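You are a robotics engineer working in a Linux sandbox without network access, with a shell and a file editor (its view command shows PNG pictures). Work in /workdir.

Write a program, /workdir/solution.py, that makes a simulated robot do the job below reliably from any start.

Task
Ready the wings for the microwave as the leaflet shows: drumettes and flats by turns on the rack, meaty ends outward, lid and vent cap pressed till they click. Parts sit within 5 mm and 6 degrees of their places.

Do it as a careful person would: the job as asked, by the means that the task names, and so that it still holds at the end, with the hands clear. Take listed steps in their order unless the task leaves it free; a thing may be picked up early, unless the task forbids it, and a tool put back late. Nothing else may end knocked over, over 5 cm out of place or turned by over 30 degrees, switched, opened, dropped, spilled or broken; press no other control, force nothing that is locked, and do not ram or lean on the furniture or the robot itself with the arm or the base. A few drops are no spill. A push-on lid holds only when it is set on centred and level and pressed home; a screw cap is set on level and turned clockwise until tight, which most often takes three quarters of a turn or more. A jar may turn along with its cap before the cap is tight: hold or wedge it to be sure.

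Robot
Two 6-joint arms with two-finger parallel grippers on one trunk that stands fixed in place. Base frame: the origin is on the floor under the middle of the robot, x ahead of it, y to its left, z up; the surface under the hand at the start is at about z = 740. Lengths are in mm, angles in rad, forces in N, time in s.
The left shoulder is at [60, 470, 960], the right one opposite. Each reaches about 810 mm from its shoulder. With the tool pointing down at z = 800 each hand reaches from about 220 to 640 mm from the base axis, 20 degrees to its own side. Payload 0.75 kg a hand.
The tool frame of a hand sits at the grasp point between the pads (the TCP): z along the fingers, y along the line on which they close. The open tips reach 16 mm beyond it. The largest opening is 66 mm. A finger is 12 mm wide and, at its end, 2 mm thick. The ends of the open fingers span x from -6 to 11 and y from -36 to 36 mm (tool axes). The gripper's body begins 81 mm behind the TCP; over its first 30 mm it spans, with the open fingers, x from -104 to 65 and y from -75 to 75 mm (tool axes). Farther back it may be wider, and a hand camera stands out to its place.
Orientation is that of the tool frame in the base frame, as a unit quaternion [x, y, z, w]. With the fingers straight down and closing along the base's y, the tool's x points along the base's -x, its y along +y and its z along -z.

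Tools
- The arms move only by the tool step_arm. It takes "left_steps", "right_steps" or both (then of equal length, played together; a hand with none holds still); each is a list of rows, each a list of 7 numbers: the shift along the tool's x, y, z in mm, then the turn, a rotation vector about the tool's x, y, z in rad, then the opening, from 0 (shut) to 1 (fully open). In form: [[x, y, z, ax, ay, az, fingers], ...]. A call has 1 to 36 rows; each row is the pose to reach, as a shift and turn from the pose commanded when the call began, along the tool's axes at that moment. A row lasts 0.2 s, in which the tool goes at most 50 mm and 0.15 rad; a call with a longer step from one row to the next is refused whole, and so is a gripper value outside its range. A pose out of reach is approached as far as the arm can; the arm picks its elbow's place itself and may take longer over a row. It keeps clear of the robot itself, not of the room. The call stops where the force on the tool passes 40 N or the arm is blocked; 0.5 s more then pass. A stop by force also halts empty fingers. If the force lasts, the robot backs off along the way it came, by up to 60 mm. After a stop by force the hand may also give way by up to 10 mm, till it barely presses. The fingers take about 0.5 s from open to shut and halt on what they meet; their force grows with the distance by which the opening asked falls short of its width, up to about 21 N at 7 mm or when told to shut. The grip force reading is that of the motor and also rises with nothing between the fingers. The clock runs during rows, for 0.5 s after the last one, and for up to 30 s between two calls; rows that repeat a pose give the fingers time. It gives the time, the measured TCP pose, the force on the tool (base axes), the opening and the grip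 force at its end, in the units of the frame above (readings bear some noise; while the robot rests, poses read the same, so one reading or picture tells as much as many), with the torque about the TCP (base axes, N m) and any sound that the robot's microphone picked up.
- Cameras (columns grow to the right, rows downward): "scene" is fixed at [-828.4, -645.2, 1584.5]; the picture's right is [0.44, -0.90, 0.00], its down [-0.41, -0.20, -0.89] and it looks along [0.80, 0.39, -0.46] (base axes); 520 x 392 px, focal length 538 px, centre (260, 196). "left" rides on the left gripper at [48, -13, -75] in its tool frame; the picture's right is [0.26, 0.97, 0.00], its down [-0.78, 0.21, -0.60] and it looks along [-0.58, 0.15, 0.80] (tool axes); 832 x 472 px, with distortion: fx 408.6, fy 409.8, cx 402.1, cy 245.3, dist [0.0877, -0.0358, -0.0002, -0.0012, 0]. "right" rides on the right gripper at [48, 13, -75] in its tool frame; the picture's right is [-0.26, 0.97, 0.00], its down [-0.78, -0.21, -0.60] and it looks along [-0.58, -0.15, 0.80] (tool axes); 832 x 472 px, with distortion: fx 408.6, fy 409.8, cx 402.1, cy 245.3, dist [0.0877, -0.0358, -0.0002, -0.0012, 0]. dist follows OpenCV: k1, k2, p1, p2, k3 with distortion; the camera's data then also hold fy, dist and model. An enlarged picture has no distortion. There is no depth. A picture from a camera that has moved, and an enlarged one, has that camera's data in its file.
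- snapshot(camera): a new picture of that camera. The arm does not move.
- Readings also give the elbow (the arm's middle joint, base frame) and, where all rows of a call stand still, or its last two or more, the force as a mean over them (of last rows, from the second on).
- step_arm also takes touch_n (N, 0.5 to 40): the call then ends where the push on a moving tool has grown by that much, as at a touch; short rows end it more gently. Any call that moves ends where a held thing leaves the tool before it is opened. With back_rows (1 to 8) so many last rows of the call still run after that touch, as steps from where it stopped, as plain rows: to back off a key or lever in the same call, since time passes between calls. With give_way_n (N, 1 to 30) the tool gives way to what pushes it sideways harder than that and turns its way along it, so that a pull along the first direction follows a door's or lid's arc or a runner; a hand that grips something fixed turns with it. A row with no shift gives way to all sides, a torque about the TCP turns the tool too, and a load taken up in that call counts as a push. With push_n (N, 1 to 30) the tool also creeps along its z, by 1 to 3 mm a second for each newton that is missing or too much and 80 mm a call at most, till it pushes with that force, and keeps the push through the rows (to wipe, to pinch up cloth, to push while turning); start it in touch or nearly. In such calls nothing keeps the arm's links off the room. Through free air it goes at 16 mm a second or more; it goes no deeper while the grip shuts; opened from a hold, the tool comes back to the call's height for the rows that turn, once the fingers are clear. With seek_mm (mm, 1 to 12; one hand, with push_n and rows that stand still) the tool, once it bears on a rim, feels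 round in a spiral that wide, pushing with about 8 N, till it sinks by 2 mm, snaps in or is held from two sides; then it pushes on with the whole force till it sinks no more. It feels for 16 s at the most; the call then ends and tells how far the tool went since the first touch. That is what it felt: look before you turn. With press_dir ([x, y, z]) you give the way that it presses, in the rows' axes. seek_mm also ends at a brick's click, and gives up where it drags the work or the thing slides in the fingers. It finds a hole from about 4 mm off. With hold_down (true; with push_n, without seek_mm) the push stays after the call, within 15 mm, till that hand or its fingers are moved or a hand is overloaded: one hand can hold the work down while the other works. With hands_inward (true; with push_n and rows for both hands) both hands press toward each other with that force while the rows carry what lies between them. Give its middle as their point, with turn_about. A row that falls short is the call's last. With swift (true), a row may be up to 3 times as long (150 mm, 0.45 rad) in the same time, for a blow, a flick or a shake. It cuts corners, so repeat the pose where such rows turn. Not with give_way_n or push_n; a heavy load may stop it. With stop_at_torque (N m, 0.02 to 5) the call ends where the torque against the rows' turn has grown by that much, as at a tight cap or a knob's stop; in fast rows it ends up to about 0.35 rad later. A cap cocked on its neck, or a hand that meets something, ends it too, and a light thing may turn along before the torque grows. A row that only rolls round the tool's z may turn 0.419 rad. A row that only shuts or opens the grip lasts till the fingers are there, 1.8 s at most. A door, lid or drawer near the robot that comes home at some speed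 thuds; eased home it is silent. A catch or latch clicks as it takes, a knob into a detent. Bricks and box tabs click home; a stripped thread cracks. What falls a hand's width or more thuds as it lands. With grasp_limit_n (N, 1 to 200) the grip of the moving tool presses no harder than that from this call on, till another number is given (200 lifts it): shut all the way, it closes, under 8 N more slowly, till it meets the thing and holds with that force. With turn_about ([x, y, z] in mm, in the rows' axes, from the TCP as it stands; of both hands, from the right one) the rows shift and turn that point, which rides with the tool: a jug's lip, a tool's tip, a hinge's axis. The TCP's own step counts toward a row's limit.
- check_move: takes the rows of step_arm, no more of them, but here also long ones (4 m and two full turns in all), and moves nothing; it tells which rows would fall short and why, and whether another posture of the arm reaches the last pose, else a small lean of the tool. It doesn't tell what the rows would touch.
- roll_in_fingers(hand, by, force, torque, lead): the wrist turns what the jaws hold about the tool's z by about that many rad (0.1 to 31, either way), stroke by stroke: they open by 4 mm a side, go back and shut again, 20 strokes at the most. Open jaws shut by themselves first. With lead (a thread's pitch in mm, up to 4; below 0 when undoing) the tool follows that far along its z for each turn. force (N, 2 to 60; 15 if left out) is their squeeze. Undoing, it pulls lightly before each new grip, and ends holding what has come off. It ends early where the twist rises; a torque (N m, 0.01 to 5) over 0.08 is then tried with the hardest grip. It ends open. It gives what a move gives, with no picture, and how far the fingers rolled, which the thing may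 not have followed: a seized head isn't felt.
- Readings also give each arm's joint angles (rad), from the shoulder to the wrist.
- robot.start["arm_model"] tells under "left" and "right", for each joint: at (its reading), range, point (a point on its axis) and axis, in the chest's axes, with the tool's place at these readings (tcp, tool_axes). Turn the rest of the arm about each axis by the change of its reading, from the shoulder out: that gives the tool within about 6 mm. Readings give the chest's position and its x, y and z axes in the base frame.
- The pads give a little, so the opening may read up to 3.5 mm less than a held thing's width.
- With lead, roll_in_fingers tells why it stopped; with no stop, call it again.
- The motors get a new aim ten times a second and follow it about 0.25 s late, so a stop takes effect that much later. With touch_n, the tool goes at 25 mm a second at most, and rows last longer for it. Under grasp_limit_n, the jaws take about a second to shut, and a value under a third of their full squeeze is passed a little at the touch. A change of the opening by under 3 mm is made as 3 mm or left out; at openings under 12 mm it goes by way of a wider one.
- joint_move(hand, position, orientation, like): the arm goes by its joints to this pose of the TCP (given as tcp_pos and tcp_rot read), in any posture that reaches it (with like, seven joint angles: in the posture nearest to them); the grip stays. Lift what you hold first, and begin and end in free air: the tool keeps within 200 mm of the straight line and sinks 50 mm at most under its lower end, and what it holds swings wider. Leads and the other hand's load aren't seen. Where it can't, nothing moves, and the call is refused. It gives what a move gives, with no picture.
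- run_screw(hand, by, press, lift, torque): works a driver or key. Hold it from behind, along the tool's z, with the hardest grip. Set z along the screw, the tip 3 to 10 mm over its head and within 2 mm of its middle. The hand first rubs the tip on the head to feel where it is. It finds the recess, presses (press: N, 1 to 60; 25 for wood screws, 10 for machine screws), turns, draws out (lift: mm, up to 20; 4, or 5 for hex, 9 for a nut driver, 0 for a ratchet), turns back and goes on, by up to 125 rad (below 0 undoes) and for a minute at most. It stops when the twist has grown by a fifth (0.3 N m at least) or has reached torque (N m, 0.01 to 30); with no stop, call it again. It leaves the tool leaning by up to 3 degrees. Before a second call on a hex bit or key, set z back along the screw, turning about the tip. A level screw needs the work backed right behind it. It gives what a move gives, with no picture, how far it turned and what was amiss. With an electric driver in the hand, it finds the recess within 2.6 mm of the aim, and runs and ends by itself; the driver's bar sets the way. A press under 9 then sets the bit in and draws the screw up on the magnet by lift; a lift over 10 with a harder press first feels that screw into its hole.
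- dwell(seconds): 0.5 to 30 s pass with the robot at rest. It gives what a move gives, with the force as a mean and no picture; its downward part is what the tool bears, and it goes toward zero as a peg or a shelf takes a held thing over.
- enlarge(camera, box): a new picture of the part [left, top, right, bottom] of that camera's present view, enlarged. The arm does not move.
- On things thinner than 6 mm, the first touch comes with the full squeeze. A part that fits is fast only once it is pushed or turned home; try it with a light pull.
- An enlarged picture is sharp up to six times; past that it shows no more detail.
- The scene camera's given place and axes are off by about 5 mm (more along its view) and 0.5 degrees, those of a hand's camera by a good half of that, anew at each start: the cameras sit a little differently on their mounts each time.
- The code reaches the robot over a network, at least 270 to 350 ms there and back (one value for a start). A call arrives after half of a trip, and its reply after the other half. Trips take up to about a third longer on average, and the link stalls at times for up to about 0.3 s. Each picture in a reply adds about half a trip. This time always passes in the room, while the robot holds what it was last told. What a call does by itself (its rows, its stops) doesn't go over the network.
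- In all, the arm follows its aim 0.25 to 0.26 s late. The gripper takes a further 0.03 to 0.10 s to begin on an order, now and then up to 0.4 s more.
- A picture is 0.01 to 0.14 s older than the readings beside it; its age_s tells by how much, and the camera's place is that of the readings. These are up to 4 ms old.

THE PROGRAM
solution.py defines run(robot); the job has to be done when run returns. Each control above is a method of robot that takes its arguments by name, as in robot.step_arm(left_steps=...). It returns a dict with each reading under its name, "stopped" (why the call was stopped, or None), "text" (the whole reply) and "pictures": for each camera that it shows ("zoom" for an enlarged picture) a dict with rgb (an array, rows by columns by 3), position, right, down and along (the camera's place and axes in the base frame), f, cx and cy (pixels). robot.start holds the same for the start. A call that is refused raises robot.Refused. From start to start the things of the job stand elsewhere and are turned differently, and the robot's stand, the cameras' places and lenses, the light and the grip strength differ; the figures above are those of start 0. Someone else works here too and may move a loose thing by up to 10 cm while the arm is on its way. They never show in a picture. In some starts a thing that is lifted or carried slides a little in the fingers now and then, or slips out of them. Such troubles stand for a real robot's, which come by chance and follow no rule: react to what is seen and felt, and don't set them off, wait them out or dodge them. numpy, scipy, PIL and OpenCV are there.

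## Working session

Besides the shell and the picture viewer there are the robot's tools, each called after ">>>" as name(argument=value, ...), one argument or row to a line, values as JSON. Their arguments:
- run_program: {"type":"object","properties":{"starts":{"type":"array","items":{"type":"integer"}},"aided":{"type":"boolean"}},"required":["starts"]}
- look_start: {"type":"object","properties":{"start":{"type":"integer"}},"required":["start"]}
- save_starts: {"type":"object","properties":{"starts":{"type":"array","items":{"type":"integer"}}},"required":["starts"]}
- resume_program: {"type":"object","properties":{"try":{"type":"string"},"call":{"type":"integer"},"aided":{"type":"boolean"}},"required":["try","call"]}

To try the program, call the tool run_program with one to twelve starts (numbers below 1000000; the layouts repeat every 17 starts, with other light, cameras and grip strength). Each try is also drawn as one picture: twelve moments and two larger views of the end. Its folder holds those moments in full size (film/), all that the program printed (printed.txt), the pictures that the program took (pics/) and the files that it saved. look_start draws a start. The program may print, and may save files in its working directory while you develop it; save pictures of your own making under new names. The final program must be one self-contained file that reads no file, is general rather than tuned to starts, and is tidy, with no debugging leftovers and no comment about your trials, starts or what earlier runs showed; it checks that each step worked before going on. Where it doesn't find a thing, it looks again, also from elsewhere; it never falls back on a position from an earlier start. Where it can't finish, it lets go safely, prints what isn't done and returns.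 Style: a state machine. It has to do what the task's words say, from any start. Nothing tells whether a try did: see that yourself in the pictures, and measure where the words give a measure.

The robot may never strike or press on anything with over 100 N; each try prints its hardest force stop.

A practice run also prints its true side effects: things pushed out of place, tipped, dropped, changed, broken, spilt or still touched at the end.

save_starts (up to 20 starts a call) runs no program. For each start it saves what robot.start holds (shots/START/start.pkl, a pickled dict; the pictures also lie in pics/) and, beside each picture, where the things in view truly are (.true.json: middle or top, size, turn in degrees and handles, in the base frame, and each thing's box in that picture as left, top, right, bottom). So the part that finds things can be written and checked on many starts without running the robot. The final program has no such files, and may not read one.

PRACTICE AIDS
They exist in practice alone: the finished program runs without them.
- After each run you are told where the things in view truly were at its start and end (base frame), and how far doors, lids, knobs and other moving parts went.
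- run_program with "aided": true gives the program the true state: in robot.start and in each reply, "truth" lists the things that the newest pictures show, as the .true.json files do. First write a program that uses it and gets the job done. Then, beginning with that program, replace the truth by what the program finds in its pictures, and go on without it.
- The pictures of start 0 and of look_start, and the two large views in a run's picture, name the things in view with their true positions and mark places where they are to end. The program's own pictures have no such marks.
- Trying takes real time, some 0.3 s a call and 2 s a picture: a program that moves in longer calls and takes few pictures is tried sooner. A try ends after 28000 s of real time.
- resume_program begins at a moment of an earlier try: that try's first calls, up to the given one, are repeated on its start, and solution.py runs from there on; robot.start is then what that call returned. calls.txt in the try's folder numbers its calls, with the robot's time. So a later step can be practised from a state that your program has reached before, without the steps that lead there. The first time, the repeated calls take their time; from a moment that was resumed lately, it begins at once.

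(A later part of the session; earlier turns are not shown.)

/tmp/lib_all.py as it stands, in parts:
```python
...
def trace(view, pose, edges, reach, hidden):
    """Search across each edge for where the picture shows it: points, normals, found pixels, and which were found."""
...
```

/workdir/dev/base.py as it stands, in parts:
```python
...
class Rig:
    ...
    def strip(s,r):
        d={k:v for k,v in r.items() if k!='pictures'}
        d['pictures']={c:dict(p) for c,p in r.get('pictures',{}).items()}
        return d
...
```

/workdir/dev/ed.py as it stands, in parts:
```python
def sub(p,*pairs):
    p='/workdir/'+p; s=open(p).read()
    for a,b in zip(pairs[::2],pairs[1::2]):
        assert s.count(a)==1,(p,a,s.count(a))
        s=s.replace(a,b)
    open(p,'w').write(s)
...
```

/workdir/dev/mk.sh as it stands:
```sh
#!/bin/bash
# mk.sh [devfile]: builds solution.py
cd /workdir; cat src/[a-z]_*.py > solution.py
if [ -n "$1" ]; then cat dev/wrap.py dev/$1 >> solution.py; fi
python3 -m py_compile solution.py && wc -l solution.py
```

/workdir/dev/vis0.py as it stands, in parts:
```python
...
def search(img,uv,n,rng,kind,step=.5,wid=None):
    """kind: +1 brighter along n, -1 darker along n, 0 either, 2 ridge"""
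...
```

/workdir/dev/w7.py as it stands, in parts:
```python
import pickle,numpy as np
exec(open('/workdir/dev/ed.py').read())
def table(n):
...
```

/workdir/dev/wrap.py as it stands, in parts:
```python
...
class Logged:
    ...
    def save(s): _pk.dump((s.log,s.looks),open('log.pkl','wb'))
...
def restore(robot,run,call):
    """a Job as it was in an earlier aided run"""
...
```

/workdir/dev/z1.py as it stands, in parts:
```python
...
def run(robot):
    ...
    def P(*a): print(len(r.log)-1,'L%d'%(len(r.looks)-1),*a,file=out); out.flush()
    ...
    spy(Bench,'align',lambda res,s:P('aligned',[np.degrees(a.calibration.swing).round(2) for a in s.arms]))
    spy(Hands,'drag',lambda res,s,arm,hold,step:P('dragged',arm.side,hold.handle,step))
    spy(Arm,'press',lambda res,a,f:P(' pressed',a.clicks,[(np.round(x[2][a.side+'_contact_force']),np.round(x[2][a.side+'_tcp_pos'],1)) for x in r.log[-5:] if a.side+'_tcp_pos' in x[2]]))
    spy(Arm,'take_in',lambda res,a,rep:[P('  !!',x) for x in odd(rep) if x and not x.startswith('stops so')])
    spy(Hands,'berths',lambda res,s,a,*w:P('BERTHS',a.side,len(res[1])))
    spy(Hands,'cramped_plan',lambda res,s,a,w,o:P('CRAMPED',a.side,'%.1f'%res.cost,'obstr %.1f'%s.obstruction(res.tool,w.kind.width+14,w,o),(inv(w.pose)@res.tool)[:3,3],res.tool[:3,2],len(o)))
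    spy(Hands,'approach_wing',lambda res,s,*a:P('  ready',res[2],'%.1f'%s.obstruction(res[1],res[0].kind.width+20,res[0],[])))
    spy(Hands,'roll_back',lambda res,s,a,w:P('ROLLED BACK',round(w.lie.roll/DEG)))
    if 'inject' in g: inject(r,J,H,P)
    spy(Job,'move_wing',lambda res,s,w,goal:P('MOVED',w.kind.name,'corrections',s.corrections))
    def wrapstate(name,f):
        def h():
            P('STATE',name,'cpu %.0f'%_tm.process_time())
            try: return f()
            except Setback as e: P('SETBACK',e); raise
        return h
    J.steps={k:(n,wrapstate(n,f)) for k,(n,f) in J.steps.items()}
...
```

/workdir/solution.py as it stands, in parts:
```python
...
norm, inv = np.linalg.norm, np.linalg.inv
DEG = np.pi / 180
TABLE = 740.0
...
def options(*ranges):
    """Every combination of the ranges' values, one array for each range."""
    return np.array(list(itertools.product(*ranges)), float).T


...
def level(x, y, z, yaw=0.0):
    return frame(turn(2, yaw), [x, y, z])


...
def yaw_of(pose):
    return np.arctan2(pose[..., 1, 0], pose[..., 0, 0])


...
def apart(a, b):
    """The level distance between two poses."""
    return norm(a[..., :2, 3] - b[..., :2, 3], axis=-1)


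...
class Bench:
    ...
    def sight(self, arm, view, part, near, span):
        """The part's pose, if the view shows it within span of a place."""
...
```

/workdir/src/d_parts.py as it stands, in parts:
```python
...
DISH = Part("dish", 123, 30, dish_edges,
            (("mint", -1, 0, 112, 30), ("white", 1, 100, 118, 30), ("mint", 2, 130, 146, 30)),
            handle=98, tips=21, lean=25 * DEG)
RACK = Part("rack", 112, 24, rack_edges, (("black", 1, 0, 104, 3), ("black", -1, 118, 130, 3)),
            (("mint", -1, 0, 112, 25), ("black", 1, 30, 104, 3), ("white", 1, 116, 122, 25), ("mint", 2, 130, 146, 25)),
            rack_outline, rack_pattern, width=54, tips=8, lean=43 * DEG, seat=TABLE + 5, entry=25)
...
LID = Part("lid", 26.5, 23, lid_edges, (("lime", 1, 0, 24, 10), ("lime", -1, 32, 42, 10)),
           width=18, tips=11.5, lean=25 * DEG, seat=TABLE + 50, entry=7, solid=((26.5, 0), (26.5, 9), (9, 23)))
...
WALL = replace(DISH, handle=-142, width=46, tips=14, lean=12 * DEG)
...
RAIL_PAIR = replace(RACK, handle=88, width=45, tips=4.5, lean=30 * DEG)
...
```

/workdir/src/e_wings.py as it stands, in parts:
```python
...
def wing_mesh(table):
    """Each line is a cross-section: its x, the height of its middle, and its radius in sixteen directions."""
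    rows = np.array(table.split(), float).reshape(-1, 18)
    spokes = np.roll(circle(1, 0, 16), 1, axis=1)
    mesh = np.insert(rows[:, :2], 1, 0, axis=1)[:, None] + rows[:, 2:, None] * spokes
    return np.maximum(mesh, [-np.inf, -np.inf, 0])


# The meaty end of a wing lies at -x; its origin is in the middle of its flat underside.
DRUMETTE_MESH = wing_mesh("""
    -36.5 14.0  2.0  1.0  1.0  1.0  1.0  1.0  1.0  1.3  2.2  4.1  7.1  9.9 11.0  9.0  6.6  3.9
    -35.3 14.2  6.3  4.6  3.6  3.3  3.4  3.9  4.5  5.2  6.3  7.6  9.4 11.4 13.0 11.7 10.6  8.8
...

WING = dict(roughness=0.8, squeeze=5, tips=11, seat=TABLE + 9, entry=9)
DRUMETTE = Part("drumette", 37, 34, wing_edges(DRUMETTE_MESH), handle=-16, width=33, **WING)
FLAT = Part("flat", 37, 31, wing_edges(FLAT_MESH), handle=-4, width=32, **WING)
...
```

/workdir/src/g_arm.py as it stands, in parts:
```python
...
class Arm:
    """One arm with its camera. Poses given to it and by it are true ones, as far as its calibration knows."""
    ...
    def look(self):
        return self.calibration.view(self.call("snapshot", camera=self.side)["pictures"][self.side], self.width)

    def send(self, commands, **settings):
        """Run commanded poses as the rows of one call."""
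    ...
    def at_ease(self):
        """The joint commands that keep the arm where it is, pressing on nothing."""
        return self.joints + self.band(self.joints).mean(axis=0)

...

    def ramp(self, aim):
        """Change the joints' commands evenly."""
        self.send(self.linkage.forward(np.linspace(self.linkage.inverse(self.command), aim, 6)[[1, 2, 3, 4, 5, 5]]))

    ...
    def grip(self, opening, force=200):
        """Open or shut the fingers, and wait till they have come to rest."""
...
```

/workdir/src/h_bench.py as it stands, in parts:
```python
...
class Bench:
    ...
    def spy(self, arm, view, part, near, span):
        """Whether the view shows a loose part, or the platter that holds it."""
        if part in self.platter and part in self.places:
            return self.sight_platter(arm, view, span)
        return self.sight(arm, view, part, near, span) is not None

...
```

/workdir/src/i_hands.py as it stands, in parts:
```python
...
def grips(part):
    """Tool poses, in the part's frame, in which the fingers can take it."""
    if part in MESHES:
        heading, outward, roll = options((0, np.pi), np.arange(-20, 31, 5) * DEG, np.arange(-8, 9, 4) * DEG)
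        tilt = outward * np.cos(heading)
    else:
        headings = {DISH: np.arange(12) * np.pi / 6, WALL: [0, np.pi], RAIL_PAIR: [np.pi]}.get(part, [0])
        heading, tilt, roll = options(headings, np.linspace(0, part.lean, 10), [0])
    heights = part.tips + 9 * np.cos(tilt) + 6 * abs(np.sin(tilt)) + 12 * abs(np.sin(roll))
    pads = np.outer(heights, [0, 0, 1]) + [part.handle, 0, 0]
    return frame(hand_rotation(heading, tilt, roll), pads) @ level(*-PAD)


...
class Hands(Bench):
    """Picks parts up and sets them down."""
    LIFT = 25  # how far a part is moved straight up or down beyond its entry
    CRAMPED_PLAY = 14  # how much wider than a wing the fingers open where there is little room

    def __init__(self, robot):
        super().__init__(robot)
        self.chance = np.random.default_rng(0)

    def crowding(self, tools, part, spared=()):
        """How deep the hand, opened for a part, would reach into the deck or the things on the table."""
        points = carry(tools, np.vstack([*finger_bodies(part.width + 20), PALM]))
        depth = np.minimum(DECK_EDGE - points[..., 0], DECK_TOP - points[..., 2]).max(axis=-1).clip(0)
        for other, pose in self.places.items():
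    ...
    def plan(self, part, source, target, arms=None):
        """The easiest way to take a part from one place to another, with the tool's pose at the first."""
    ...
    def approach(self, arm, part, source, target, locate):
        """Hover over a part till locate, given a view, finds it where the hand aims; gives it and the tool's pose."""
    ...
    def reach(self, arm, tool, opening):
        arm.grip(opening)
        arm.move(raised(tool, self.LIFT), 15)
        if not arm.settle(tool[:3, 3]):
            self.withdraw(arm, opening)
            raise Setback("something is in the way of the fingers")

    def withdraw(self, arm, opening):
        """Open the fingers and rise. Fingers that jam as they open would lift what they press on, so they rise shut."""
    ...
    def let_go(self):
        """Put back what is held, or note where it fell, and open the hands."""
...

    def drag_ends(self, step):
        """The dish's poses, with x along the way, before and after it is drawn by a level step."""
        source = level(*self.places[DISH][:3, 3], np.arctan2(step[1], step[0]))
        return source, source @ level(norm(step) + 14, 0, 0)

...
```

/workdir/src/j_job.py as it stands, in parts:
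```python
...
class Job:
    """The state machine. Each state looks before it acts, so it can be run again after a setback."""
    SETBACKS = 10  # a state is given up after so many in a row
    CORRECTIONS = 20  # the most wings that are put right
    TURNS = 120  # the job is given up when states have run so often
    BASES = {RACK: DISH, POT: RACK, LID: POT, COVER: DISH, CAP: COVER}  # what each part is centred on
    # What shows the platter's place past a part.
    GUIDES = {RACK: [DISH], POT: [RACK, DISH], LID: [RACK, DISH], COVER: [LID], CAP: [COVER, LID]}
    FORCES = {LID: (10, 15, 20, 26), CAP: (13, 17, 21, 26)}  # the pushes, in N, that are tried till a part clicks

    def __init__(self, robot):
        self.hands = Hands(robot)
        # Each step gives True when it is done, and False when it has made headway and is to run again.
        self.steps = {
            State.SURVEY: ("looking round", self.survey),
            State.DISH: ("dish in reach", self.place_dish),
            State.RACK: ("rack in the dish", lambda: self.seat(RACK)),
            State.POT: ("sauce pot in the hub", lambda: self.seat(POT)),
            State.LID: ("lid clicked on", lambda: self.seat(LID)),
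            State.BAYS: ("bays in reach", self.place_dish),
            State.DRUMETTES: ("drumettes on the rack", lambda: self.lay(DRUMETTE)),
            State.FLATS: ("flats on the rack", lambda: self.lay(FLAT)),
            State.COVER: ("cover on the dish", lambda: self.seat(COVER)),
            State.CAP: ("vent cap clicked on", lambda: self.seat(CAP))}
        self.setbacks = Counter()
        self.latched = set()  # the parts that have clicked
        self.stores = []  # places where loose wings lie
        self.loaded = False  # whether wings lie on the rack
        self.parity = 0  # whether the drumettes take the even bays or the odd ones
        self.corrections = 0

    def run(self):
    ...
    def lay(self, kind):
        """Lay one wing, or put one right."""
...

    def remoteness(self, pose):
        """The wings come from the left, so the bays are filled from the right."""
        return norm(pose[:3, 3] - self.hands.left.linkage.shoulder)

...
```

```bash
cd /workdir; cat > /tmp/o.py <<'EOF'
import re,glob,numpy as np,collections
np.set_printoptions(precision=2,suppress=True,linewidth=170)
D=collections.defaultdict(list)
for f in sorted(glob.glob('/workdir/runs/04[07]*/trace.txt')):
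    st='';last=None;per=[]
    for l in open(f):
        if 'STATE' in l: st=l.split('STATE ')[1][:6]
        m=re.match(r'(\d+) L(\d+)\s+sight (\w+) (rack|dish) \[.*?\] err \[(.*?)\].* (\S+)/(\d+)$',l.strip())
        if not m: continue
        e=np.array(m[5].split(),float)[:2]
        if m[4]=='rack': last=(m[2],e)
        elif last and last[0]==m[2] and st in('drumet','flats '):
            D[m[3]].append(last[1]-e); per.append(last[1]-e)
    if per: print(f[-21:-10],len(per),np.mean(per,0),np.std(per,0),'last',per[-1])
for k,v in D.items(): print(k,len(v),np.mean(v,0),np.std(v,0))
EOF
python3 /tmp/o.py; for x in 033_start35:464 033_start36:431 033_start36:566 034_start45:668 040_start51:561 047_start62:317 040_start49:358 040_start51:358; do r=${x%:*}; c=${x#*:}; echo "== $x"; awk -v c=$c '$1>=c-14 && $1<=c' runs/$r/trace.txt | grep -v -E "sight| wing " | cut -c1-175 | tail -4; done
```

```text
040_start46 15 [-0.22 -0.06] [0.24 0.1 ] last [-0.1  0. ]
040_start48 15 [-0.37 -0.49] [0.17 0.27] last [-0.2  0.3]
040_start49 14 [-0.27  0.17] [0.15 0.07] last [-0.5  0.2]
040_start51 13 [-0.04  0.28] [0.35 0.27] last [-0.4  0.5]
047_start59 16 [-0.06 -0.46] [0.26 0.33] last [-0.5 -0.6]
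047_start60 12 [-0.53 -0.66] [0.07 0.42] last [-0.6 -0.1]
047_start61 10 [ 0.58 -0.34] [0.06 0.07] last [ 0.6 -0.2]
047_start62 13 [0.35 0.06] [0.13 0.26] last [0.4 0.2]
047_start63 14 [ 0.32 -0.17] [0.06 0.25] last [ 0.4 -0.2]
047_start64 13 [0.26 0.19] [0.06 0.08] last [0.2 0.3]
right 81 [-0.03 -0.19] [0.33 0.34]
left 54 [ 0.   -0.08] [0.44 0.45]
== 033_start35:464
456 L108   held drumette [-12.3  -0.4  26.7] [ 376.5 -131.6  763.3] err [ 3.5 -5.6  3.3] yaw -0.9 tilt 4.9/3 0.50/26 0.81/42 w 33.3
458 L109   held drumette [-12.3  -0.4  26.7] [ 374.5 -132.8  762.3] err [ 2.5 -4.8  2.3] yaw -1.3 tilt 0.0/2 0.83/44 0.75/39 w 33.3
463 L110   held drumette [-12.3  -0.4  26.7] [ 375.5 -131.5  750.2] err [ 1.5 -4.5  1.2] yaw -1.4 tilt 0.3/1 0.77/41 0.86/44 w 33.3
463 L110  lowered True [ 0.03  0.39  1.2  -0.12  0.24 -0.27] q [ 0.76  0.85  1.4   0.13  0.94 -1.03] F [-5.5, -6.8, 3.7]
== 033_start36:431
427 L100 approach right drumette tool [420. -60. 776.] lean 0 q [0.85 1.1  0.89 0.03 1.15 1.28]
427 L100   ready True 0.0
430 L100  reached [-0.    0.62 -0.05 -0.57  0.48  0.09]
== 033_start36:566
558 L125 approach right drumette tool [538. -20. 779.] lean 21 q [ 0.75  1.3   0.54  0.03  0.94 -0.38]
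558 L125   ready True 0.0
565 L125  reached [-0.68  0.22 -1.28  0.05 -0.05  0.25]
== 034_start45:668
663 L141 approach right flat tool [361.  18. 776.] lean 0 q [ 1.02  1.22  0.66 -0.03  1.28 -1.24]
663 L141   ready True 0.0
667 L141  reached [-0.45  0.45 -0.14  0.65 -0.26  0.01]
== 040_start51:561
557 L122 approach right flat tool [345.  -4. 776.] lean 0 q [ 1.01  1.1   0.89  0.04  1.15 -1.65]
557 L122   ready True 0.0
560 L122  reached [-0.36  0.17  0.48  0.05 -0.06 -0.12]
== 047_start62:317
312 L76 approach right dish tool [396. -22. 777.] lean 0 q [ 0.92  1.15  0.79 -0.02  1.21  0.01]
316 L76  reached [-0.12  0.08  0.59  0.24  0.01  0.43]
== 040_start49:358
346 L93   held pot [ 3.1  1.1 43.2] [ 405.8 -231.   740. ] err [ 7.8  2.  -0. ] yaw -22.3 tilt 0.1/0 0.63/58 0.78/71 w 44.4
351 L94   held pot [ 3.1  1.1 43.2] [414.1 -39.2 794. ] err [6.1 2.8 0. ] yaw -22.2 tilt 0.1/0 0.74/68 0.70/65 w 44.4
353 L95   held pot [ 3.1  1.1 43.2] [415.4 -40.4 773. ] err [6.4 1.6 0. ] yaw -22.4 tilt 0.1/0 0.71/66 0.78/73 w 44.4
== 040_start51:358
352 L82   held drumette [-13.9   0.6  25.5] [ 433.4 -106.7  783.9] err [ 0.4 -2.7  0.9] yaw -0.4 tilt 0.1/1 0.80/39 0.78/38 w 33.4
354 L83   held drumette [-13.9   0.6  25.5] [ 433.5 -108.6  762.3] err [ 0.5 -2.6  0.3] yaw -1.1 tilt 0.2/1 0.86/43 0.84/41 w 33.4
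357 L84   held drumette [-13.9   0.6  25.5] [ 432.7 -108.4  748.9] err [-0.3 -2.4 -0.1] yaw -1.4 tilt 0.2/1 0.84/42 0.84/41 w 33.4
357 L84  lowered True [-0.32 -0.53 -0.1  -0.24 -0.01 -0.06] q [ 0.73  0.99  1.12  0.04  1.03 -1.14] F [2.3, 2.2, 3.8]
```

```bash
cd /workdir; cat > /tmp/o.py <<'EOF'
import re,glob,numpy as np,collections
np.set_printoptions(precision=2,suppress=True,linewidth=170)
D=collections.defaultdict(list)
for f in sorted(glob.glob('/workdir/runs/04[07]*/trace.txt')):
    for l in open(f):
        m=re.search(r'(sight \w+ rack|wing \w+ 0|held (?:flat|drumette)) .*?\[([^\]]*)\] err \[(.*?)\] yaw (\S+)',l)
        if m and abs(float(m[4]))<8:
            z=float(m[2].split()[2]); D[m[1]+(' rack' if abs(z-749)<2 else '')].append(float(m[4]))
for k,v in sorted(D.items()): print(k,len(v),'%.2f %.2f'%(np.mean(v),np.std(v)))
EOF
python3 /tmp/o.py; grep -n "handle" src/*.py | cut -c1-150
```

```text
held drumette 159 -0.90 1.02
held drumette rack 66 -0.75 0.81
held flat 152 -0.92 0.74
held flat rack 70 -0.86 0.66
sight left rack 204 0.18 0.87
sight right rack 198 0.22 0.47
wing drumette 0 174 -0.61 0.86
wing drumette 0 rack 442 -0.49 0.60
wing flat 0 445 -0.49 0.85
wing flat 0 rack 153 -0.35 0.60
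src/d_parts.py:87:    handle: float = 0.0  # where along its x it is held
src/d_parts.py:88:    width: float = 0.0  # across the handle
src/d_parts.py:104:            handle=98, tips=21, lean=25 * DEG)
src/d_parts.py:121:WALL = replace(DISH, handle=-142, width=46, tips=14, lean=12 * DEG)
src/d_parts.py:123:RAIL_PAIR = replace(RACK, handle=88, width=45, tips=4.5, lean=30 * DEG)
src/e_wings.py:57:DRUMETTE = Part("drumette", 37, 34, wing_edges(DRUMETTE_MESH), handle=-16, width=33, **WING)
src/e_wings.py:58:FLAT = Part("flat", 37, 31, wing_edges(FLAT_MESH), handle=-4, width=32, **WING)
src/e_wings.py:69:    held = mesh[np.argmin(abs(mesh[:, 0, 0] - kind.handle))]
src/e_wings.py:118:        size = norm((around @ turn(2, yaw))[..., :2] / [35 + 0.4 * kind.handle, 15], axis=-1)
src/e_wings.py:125:        yield [level(*grid[best][:2], foot, yaw[best] + way) @ level(-0.6 * kind.handle, 0, 0) for way in (0, np.pi)]
src/i_hands.py:20:    pads = np.outer(heights, [0, 0, 1]) + [part.handle, 0, 0]
src/i_hands.py:29:    tips = np.column_stack([kind.handle + along, across, heights])
src/i_hands.py:38:    return frame(rot, [lie.handle, 0, 15.5]) @ level(*[0, 0, 4] - TIPS)
src/i_hands.py:74:        if not part.handle:
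src/i_hands.py:158:        pose[1, 3] -= carry(pose, [part.handle, 0, part.tips + 9])[1]
src/j_job.py:125:            between_wings, free_behind = abs(askew) > 18 * DEG, room_at(WALL.handle * step / norm(step)) > 50
```

```bash
cd /workdir; cp solution.py dev/solution_048.py; rm -rf dev/src_bak_048; cp -r src dev/src_bak_048; cat > /tmp/e.py <<'EOF'
exec(open('/workdir/dev/ed.py').read())
import numpy as np,re
sub('src/d_parts.py','''    width: float = 0.0  # across the handle
''','''    headings: tuple = ()  # the ways in which the hand may face on it, where not every way will do
    width: float = 0.0  # across the handle
''','''handle=98, tips=21,''','''handle=98, headings=tuple(np.arange(12) * np.pi / 6), tips=21,''',
'''handle=-142, width=46''','''handle=-142, headings=(0, np.pi), width=46''',
'''handle=88, width=45, tips=4.5, lean=30 * DEG)
''','''handle=88, headings=(np.pi,), width=45, tips=4.5, lean=30 * DEG)
# The laden rack is slid along x by the lid's knob, which is held from ahead and behind.
KNOB = replace(LID, headings=tuple(np.array([-110, -90, -70, 70, 90, 110]) * DEG))
''')
sub('src/e_wings.py','squeeze=5, tips=11,','headings=(0, np.pi), squeeze=5, tips=11,')
sub('src/i_hands.py','''options((0, np.pi), np.arange(-20, 31, 5)''','''options(part.headings, np.arange(-20, 31, 5)''',
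'''        headings = {DISH: np.arange(12) * np.pi / 6, WALL: [0, np.pi], RAIL_PAIR: [np.pi]}.get(part, [0])
        heading, tilt, roll = options(headings, np''','''        heading, tilt, roll = options(part.headings or [0], np''',
'if not part.handle:','if not part.headings:',
'''    def drag_ends(self, step):''','''    def centre_rack(self):
        """Slide the rack, with all that is on it, to the middle of the dish, if its knob is in easy reach."""
        step = (self.places[DISH] - self.places[RACK])[:2, 3]
        source = level(*self.places[LID][:3, 3], np.arctan2(step[1], step[0]))
        cost, arm, _ = self.plan(KNOB, source, source)

        def locate(view):
            lid = self.sight(arm, view, LID, source[:3, 3], 30)
            return None if lid is None else level(*lid[:3, 3], yaw_of(source))

        if cost < 4:
            self.reach(arm, self.approach(arm, KNOB, source, source, locate)[1], KNOB.width + 20)
            arm.grip(0)
            arm.creep((norm(step) + self.HUB_PLAY) * source[:3, 0])
            self.places[DISH] = level(*self.places[RACK][:2, 3], TABLE)
            self.withdraw(arm, KNOB.width + 13)

    def drag_ends(self, step):''',
'''the fingers open where there is little room
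''','''the fingers open where there is little room
    HUB_PLAY = 1.0  # how far the pot moves in the hub before the rack follows
''')
sub('src/g_arm.py','''    def ramp(self, aim):''','''    def creep(self, step):
        """Make a small step against a load: lead the command on till the readings have followed, then ease off."""
        goal = self.reading[:3, 3] + step
        for _ in range(12):
            miss = goal - self.reading[:3, 3]
            if miss @ step < 0.4 * norm(step):
                break
            self.send([level(*miss) @ self.command] * 3)
        self.ramp(self.at_ease())

    def ramp(self, aim):''')
sub('src/j_job.py','lambda: self.lay(FLAT)),','lambda: self.lay(FLAT) and self.centred()),',
'''        self.corrections = 0
''','''        self.corrections = self.centrings = 0
''','''    TURNS = 120''','''    CENTRINGS = 3  # how often the laden rack is slid to the middle of the dish
    TURNS = 120''',
'''    def remoteness(self, pose):''','''    def centred(self):
        """Whether the rack may stay where it is in the dish. If not, it is slid, and is to be inspected again."""
        hands = self.hands
        if apart(hands.places[RACK], hands.places[DISH]) < 1.7 or self.centrings == self.CENTRINGS:
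            return True
        self.centrings += 1
        hands.centre_rack()
        return False

    def remoteness(self, pose):''')
# turn the wing tables by -0.7 degrees
s=open('src/e_wings.py').read()
def fix(m):
    rows=np.array(m[1].split(),float).reshape(-1,18); rows[:,2:]+=-np.radians(.7)*rows[:,:1]*np.cos(np.arange(16)*np.pi/8); rows[:,2:]=rows[:,2:].clip(1)
    return 'wing_mesh("""\n'+'\n'.join('    %5.1f'%r[0]+''.join('%5.1f'%v for v in r[1:]) for r in rows)+'""")'
open('src/e_wings.py','w').write(re.sub(r'wing_mesh\("""(.*?)"""\)',fix,s,flags=re.S))
EOF
python3 /tmp/e.py; sed -n 12,20p src/e_wings.py; for r in 047_start62 040_start49 040_start51; do grep "STATE cover" runs/$r/trace.txt; done
cat > dev/y4.py <<'EOF'

def run(robot):
    r,J,H=restore(robot,RUN,CALL)
    def off():
        T=r.truth; c=lambda n:np.array(T[n]['centre']); return 'rack-dish %s pot-rack %s lid-pot %s tilt %s dish %s'%((c('crisping rack')-c('round baking dish'))[:2],c('sauce pot')-c('crisping rack'),c('sauce pot lid')-c('sauce pot'),T['sauce pot']['tilt'],c('round baking dish')[:2])
    creep=Arm.creep
    def f(a,step):
        n=len(r.log); p=a.reading[:3,3].copy(); a.look(); print('gripped',off(),a.width,'q',a.joints); creep(a,step)
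        print('step',step,'moved',[ (np.array(x[2][a.side+'_tcp_pos'])-p).round(1).tolist() for x in r.log[n:] if a.side+'_tcp_pos' in x[2]]); a.look(); print('crept',off())
    Arm.creep=f
    J.latched.add(LID); rng=np.random.default_rng(CALL)
    for k in range(7):
        try:
            ok=J.lay(FLAT); print('LAY',ok,'seen',(H.places[RACK]-H.places[DISH])[:2,3],off())
            if ok and apart(H.places[RACK],H.places[DISH])<1.7:
                a=rng.uniform(0,6.3); H.places[DISH]=level(3.5*np.cos(a),3.5*np.sin(a),0)@H.places[DISH]; print('  aim off',3.5*np.cos(a),3.5*np.sin(a))
            if ok: J.centrings=0; J.centred()
        except Setback as e: print('setback',e); H.let_go()
    print('LAY',J.lay(FLAT),off())
    r.save()
EOF
```

```text
# The meaty end of a wing lies at -x; its origin is in the middle of its flat underside.
DRUMETTE_MESH = wing_mesh("""
    -36.5 14.0  2.4  1.4  1.3  1.2  1.0  1.0  1.0  1.0  1.8  3.7  6.8  9.7 11.0  9.2  6.9  4.3
    -35.3 14.2  6.7  5.0  3.9  3.5  3.4  3.7  4.2  4.8  5.9  7.2  9.1 11.2 13.0 11.9 10.9  9.2
    -32.7 14.7  9.7  8.9  8.4  7.9  7.7  8.0  8.0  8.9 10.7 12.9 13.4 13.7 15.0 15.5 13.6 11.4
    -29.0 15.4 14.4 15.2 14.6 12.6 12.5 14.0 12.7 12.0 12.9 15.4 15.5 15.8 17.3 18.4 17.5 14.9
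    -24.0 16.3 16.5 15.6 14.6 13.5 13.5 15.0 15.0 13.6 14.1 16.3 17.0 17.8 19.0 19.9 19.8 18.7
    -18.0 16.7 17.0 16.5 16.7 17.0 18.0 17.2 17.1 15.7 14.7 15.7 17.5 18.3 19.2 20.1 20.4 19.5
776 L168 STATE cover on the dish cpu 125
857 L196 STATE cover on the dish cpu 163
688 L148 STATE cover on the dish cpu 131
```

```bash
cd /workdir; dev/mk.sh y4.py; echo "RUN,CALL='047_start62',776" >> solution.py
```

```text
2149 solution.py
```

>>> resume_program(
  try="047_start62",
  call=776,
  aided=true,
)

```text
start 62: the program ran to its end; ended at 2058 s after 181 calls; force stops 0; side effects: none; picture: runs/049_start62/film.png
truly, at the start (base frame, mm): round baking dish middle [552.0, -84.0, 755.0], turned -175.0 degrees; crisping rack middle [658.0, 195.0, 752.0], turned -90.0 degrees; barbecue drumette middle [378.0, 341.0, 762.0], turned -2.0 degrees; honey wing flat middle [465.0, 268.0, 760.0], turned -9.0 degrees; barbecue drumette middle [359.0, 150.0, 762.0], turned 172.0 degrees; honey wing flat middle [458.0, 205.0, 760.0], turned -4.0 degrees; barbecue drumette middle [371.0, 278.0, 762.0], turned 177.0 degrees; honey wing flat middle [471.0, 332.0, 760.0], turned -11.0 degrees; barbecue drumette middle [366.0, 213.0, 762.0], turned -1.0 degrees; honey wing flat middle [453.0, 140.0, 760.0], turned 170.0 degrees; sauce pot middle [314.0, -34.0, 764.0], turned -33.0 degrees; splash cover middle [603.0, -364.0, 787.0], turned -90.0 degrees; sauce pot lid middle [336.0, -203.0, 751.0], turned -63.0 degrees; vent cap middle [372.0, -424.0, 748.0], turned 43.0 degrees; wing pan middle [415.0, 241.0, 747.0], turned -96.0 degrees
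truly, at the end (base frame, mm): round baking dish middle [418.0, -44.0, 755.0], turned -178.0 degrees; crisping rack middle [418.0, -44.0, 757.0], turned -119.0 degrees; barbecue drumette middle [480.0, -79.0, 767.0], turned 151.0 degrees; honey wing flat middle [487.0, -25.0, 765.0], turned -162.0 degrees; barbecue drumette middle [356.0, -9.0, 767.0], turned -28.0 degrees; honey wing flat middle [350.0, -63.0, 765.0], turned 17.0 degrees; barbecue drumette middle [452.0, 18.0, 767.0], turned -118.0 degrees; honey wing flat middle [437.0, -110.0, 765.0], turned 107.0 degrees; barbecue drumette middle [384.0, -107.0, 767.0], turned 62.0 degrees; honey wing flat middle [398.0, 25.0, 765.0], turned -73.0 degrees; sauce pot middle [418.0, -43.0, 773.0], turned -36.0 degrees; splash cover middle [603.0, -364.0, 787.0], turned -90.0 degrees; sauce pot lid middle [418.0, -43.0, 802.0], turned -62.0 degrees; vent cap middle [372.0, -424.0, 748.0], turned 43.0 degrees; wing pan middle [415.0, 241.0, 747.0], turned -96.0 degrees
h [2. 3.] pot-rack [ 1. -1. 16.] lid-pot [ 0.  0. 29.] tilt 0 dish [418. -44.] 16.7 q [ 0.88  1.12  0.71 -0.03  1.33 -1.15]
step [-3.   -3.65  0.  ] moved [[-0.4, -0.5, 0.0], [-2.6, -3.1, 0.1], [-3.4, -3.6, 0.0], [-3.3, -3.0, 1.5]]
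crept rack-dish [0. 0.] pot-rack [ 0.  1. 17.] lid-pot [ 0. -1. 28.] tilt 1 dish [418. -44.]
LAY True seen [0.28 0.24] rack-dish [0. 0.] pot-rack [ 1.  1. 16.] lid-pot [ 0.  0. 29.] tilt 0 dish [418. -44.]
  aim off -2.9524411491672207 -1.8796518988110913
gripped rack-dish [0. 0.] pot-rack [ 0.  1. 16.] lid-pot [ 0.  0. 29.] tilt 0 dish [418. -44.] 16.5 q [ 0.88  1.09  0.77 -0.02  1.28 -0.85]
step [-4.07 -2.67  0.  ] moved [[-1.5, -1.4, 0.3], [-2.3, -2.3, 0.3], [-4.1, -4.0, 0.5], [-4.6, -4.5, 0.6]]
crept rack-dish [-3. -3.] pot-rack [ 0.  0. 16.] lid-pot [-1.  0. 29.] tilt 1 dish [418. -44.]
LAY True seen [-2.56 -2.54] rack-dish [-3. -3.] pot-rack [ 0.  0. 16.] lid-pot [ 0.  0. 29.] tilt 0 dish [418. -44.]
gripped rack-dish [-3. -3.] pot-rack [ 0.  0. 16.] lid-pot [-1.  0. 29.] tilt 1 dish [418. -44.] 16.7 q [ 0.88  1.06  0.82 -0.03  1.26 -1.05]
step [3.27 3.25 0.  ] moved [[1.3, 1.7, -0.2], [2.4, 3.4, -0.2], [2.5, 3.6, -0.2], [2.6, 3.7, -0.2]]
crept rack-dish [-1. -1.] pot-rack [ 0.  1. 16.] lid-pot [ 0.  0. 29.] tilt 0 dish [418. -44.]
LAY True seen [-1.39 -0.93] rack-dish [-1. -1.] pot-rack [-1.  0. 16.] lid-pot [ 0.  0. 29.] tilt 0 dish [418. -44.]
  aim off 2.918988930556793 -1.9311922802473371
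gripped rack-dish [-1. -1.] pot-rack [-1.  1. 16.] lid-pot [ 0.  0. 29.] tilt 0 dish [418. -44.] 16.7 q [ 0.88  1.08  0.79 -0.02  1.27 -0.05]
step [ 5.29 -1.22  0.  ] moved [[0.0, 0.0, 0.0], [1.5, 0.9, 0.1], [2.4, 0.9, 0.0], [3.1, 0.9, 0.0], [5.6, 0.0, -0.1], [5.7, 0.0, -0.1]]
crept rack-dish [ 2. -1.] pot-rack [ 1.  1. 16.] lid-pot [ 0.  0. 29.] tilt 0 dish [418. -44.]
LAY True seen [ 2.22 -0.59] rack-dish [ 2. -1.] pot-rack [ 1.  0. 16.] lid-pot [ 0.  0. 29.] tilt 0 dish [418. -44.]
gripped rack-dish [2. 0.] pot-rack [ 0.  0. 16.] lid-pot [ 0.  0. 29.] tilt 0 dish [418. -44.] 16.7 q [ 0.87  1.09  0.77 -0.02  1.28 -0.02]
step [-3.18  0.84  0.  ] moved [[0.0, 0.1, -0.1], [-0.7, 0.0, 0.0], [-1.6, 0.0, 0.1], [-1.9, 0.0, 0.1], [-2.0, 0.0, 0.1], [-2.1, 0.1, 0.1], [-2.4, 0.1, 0.0], [-2.6, 0.2, 0.1], [-2.8, 0.2, 0.1], [-3.0, 0.5, 0.2], [-3.4, 1.4, 0.1]]
crept rack-dish [0. 0.] pot-rack [ 0.  1. 16.] lid-pot [-1.  0. 29.] tilt 1 dish [418. -44.]
LAY True rack-dish [0. 0.] pot-rack [ 0.  1. 16.] lid-pot [ 0.  0. 29.] tilt 0 dish [418. -44.]
```

```bash
cd /workdir; cat > /tmp/e.py <<'EOF'
for f in ('z1','z7','z8','z9'):
    s=open('/workdir/dev/%s.py'%f).read()
    if 'CREPT' not in s:
        s=s.replace("    if 'inject' in g:","    spy(Arm,'creep',lambda res,a,st:P('CREPT',a.side,st,'q',a.joints))\n    spy(Job,'centred',lambda res,s:P('CENTRED',res,s.centrings,(H.places[RACK]-H.places[DISH])[:2,3]))\n    if 'inject' in g:")
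    open('/workdir/dev/%s.py'%f,'w').write(s)
EOF
python3 /tmp/e.py; dev/mk.sh z1.py
```

```text
2171 solution.py
```

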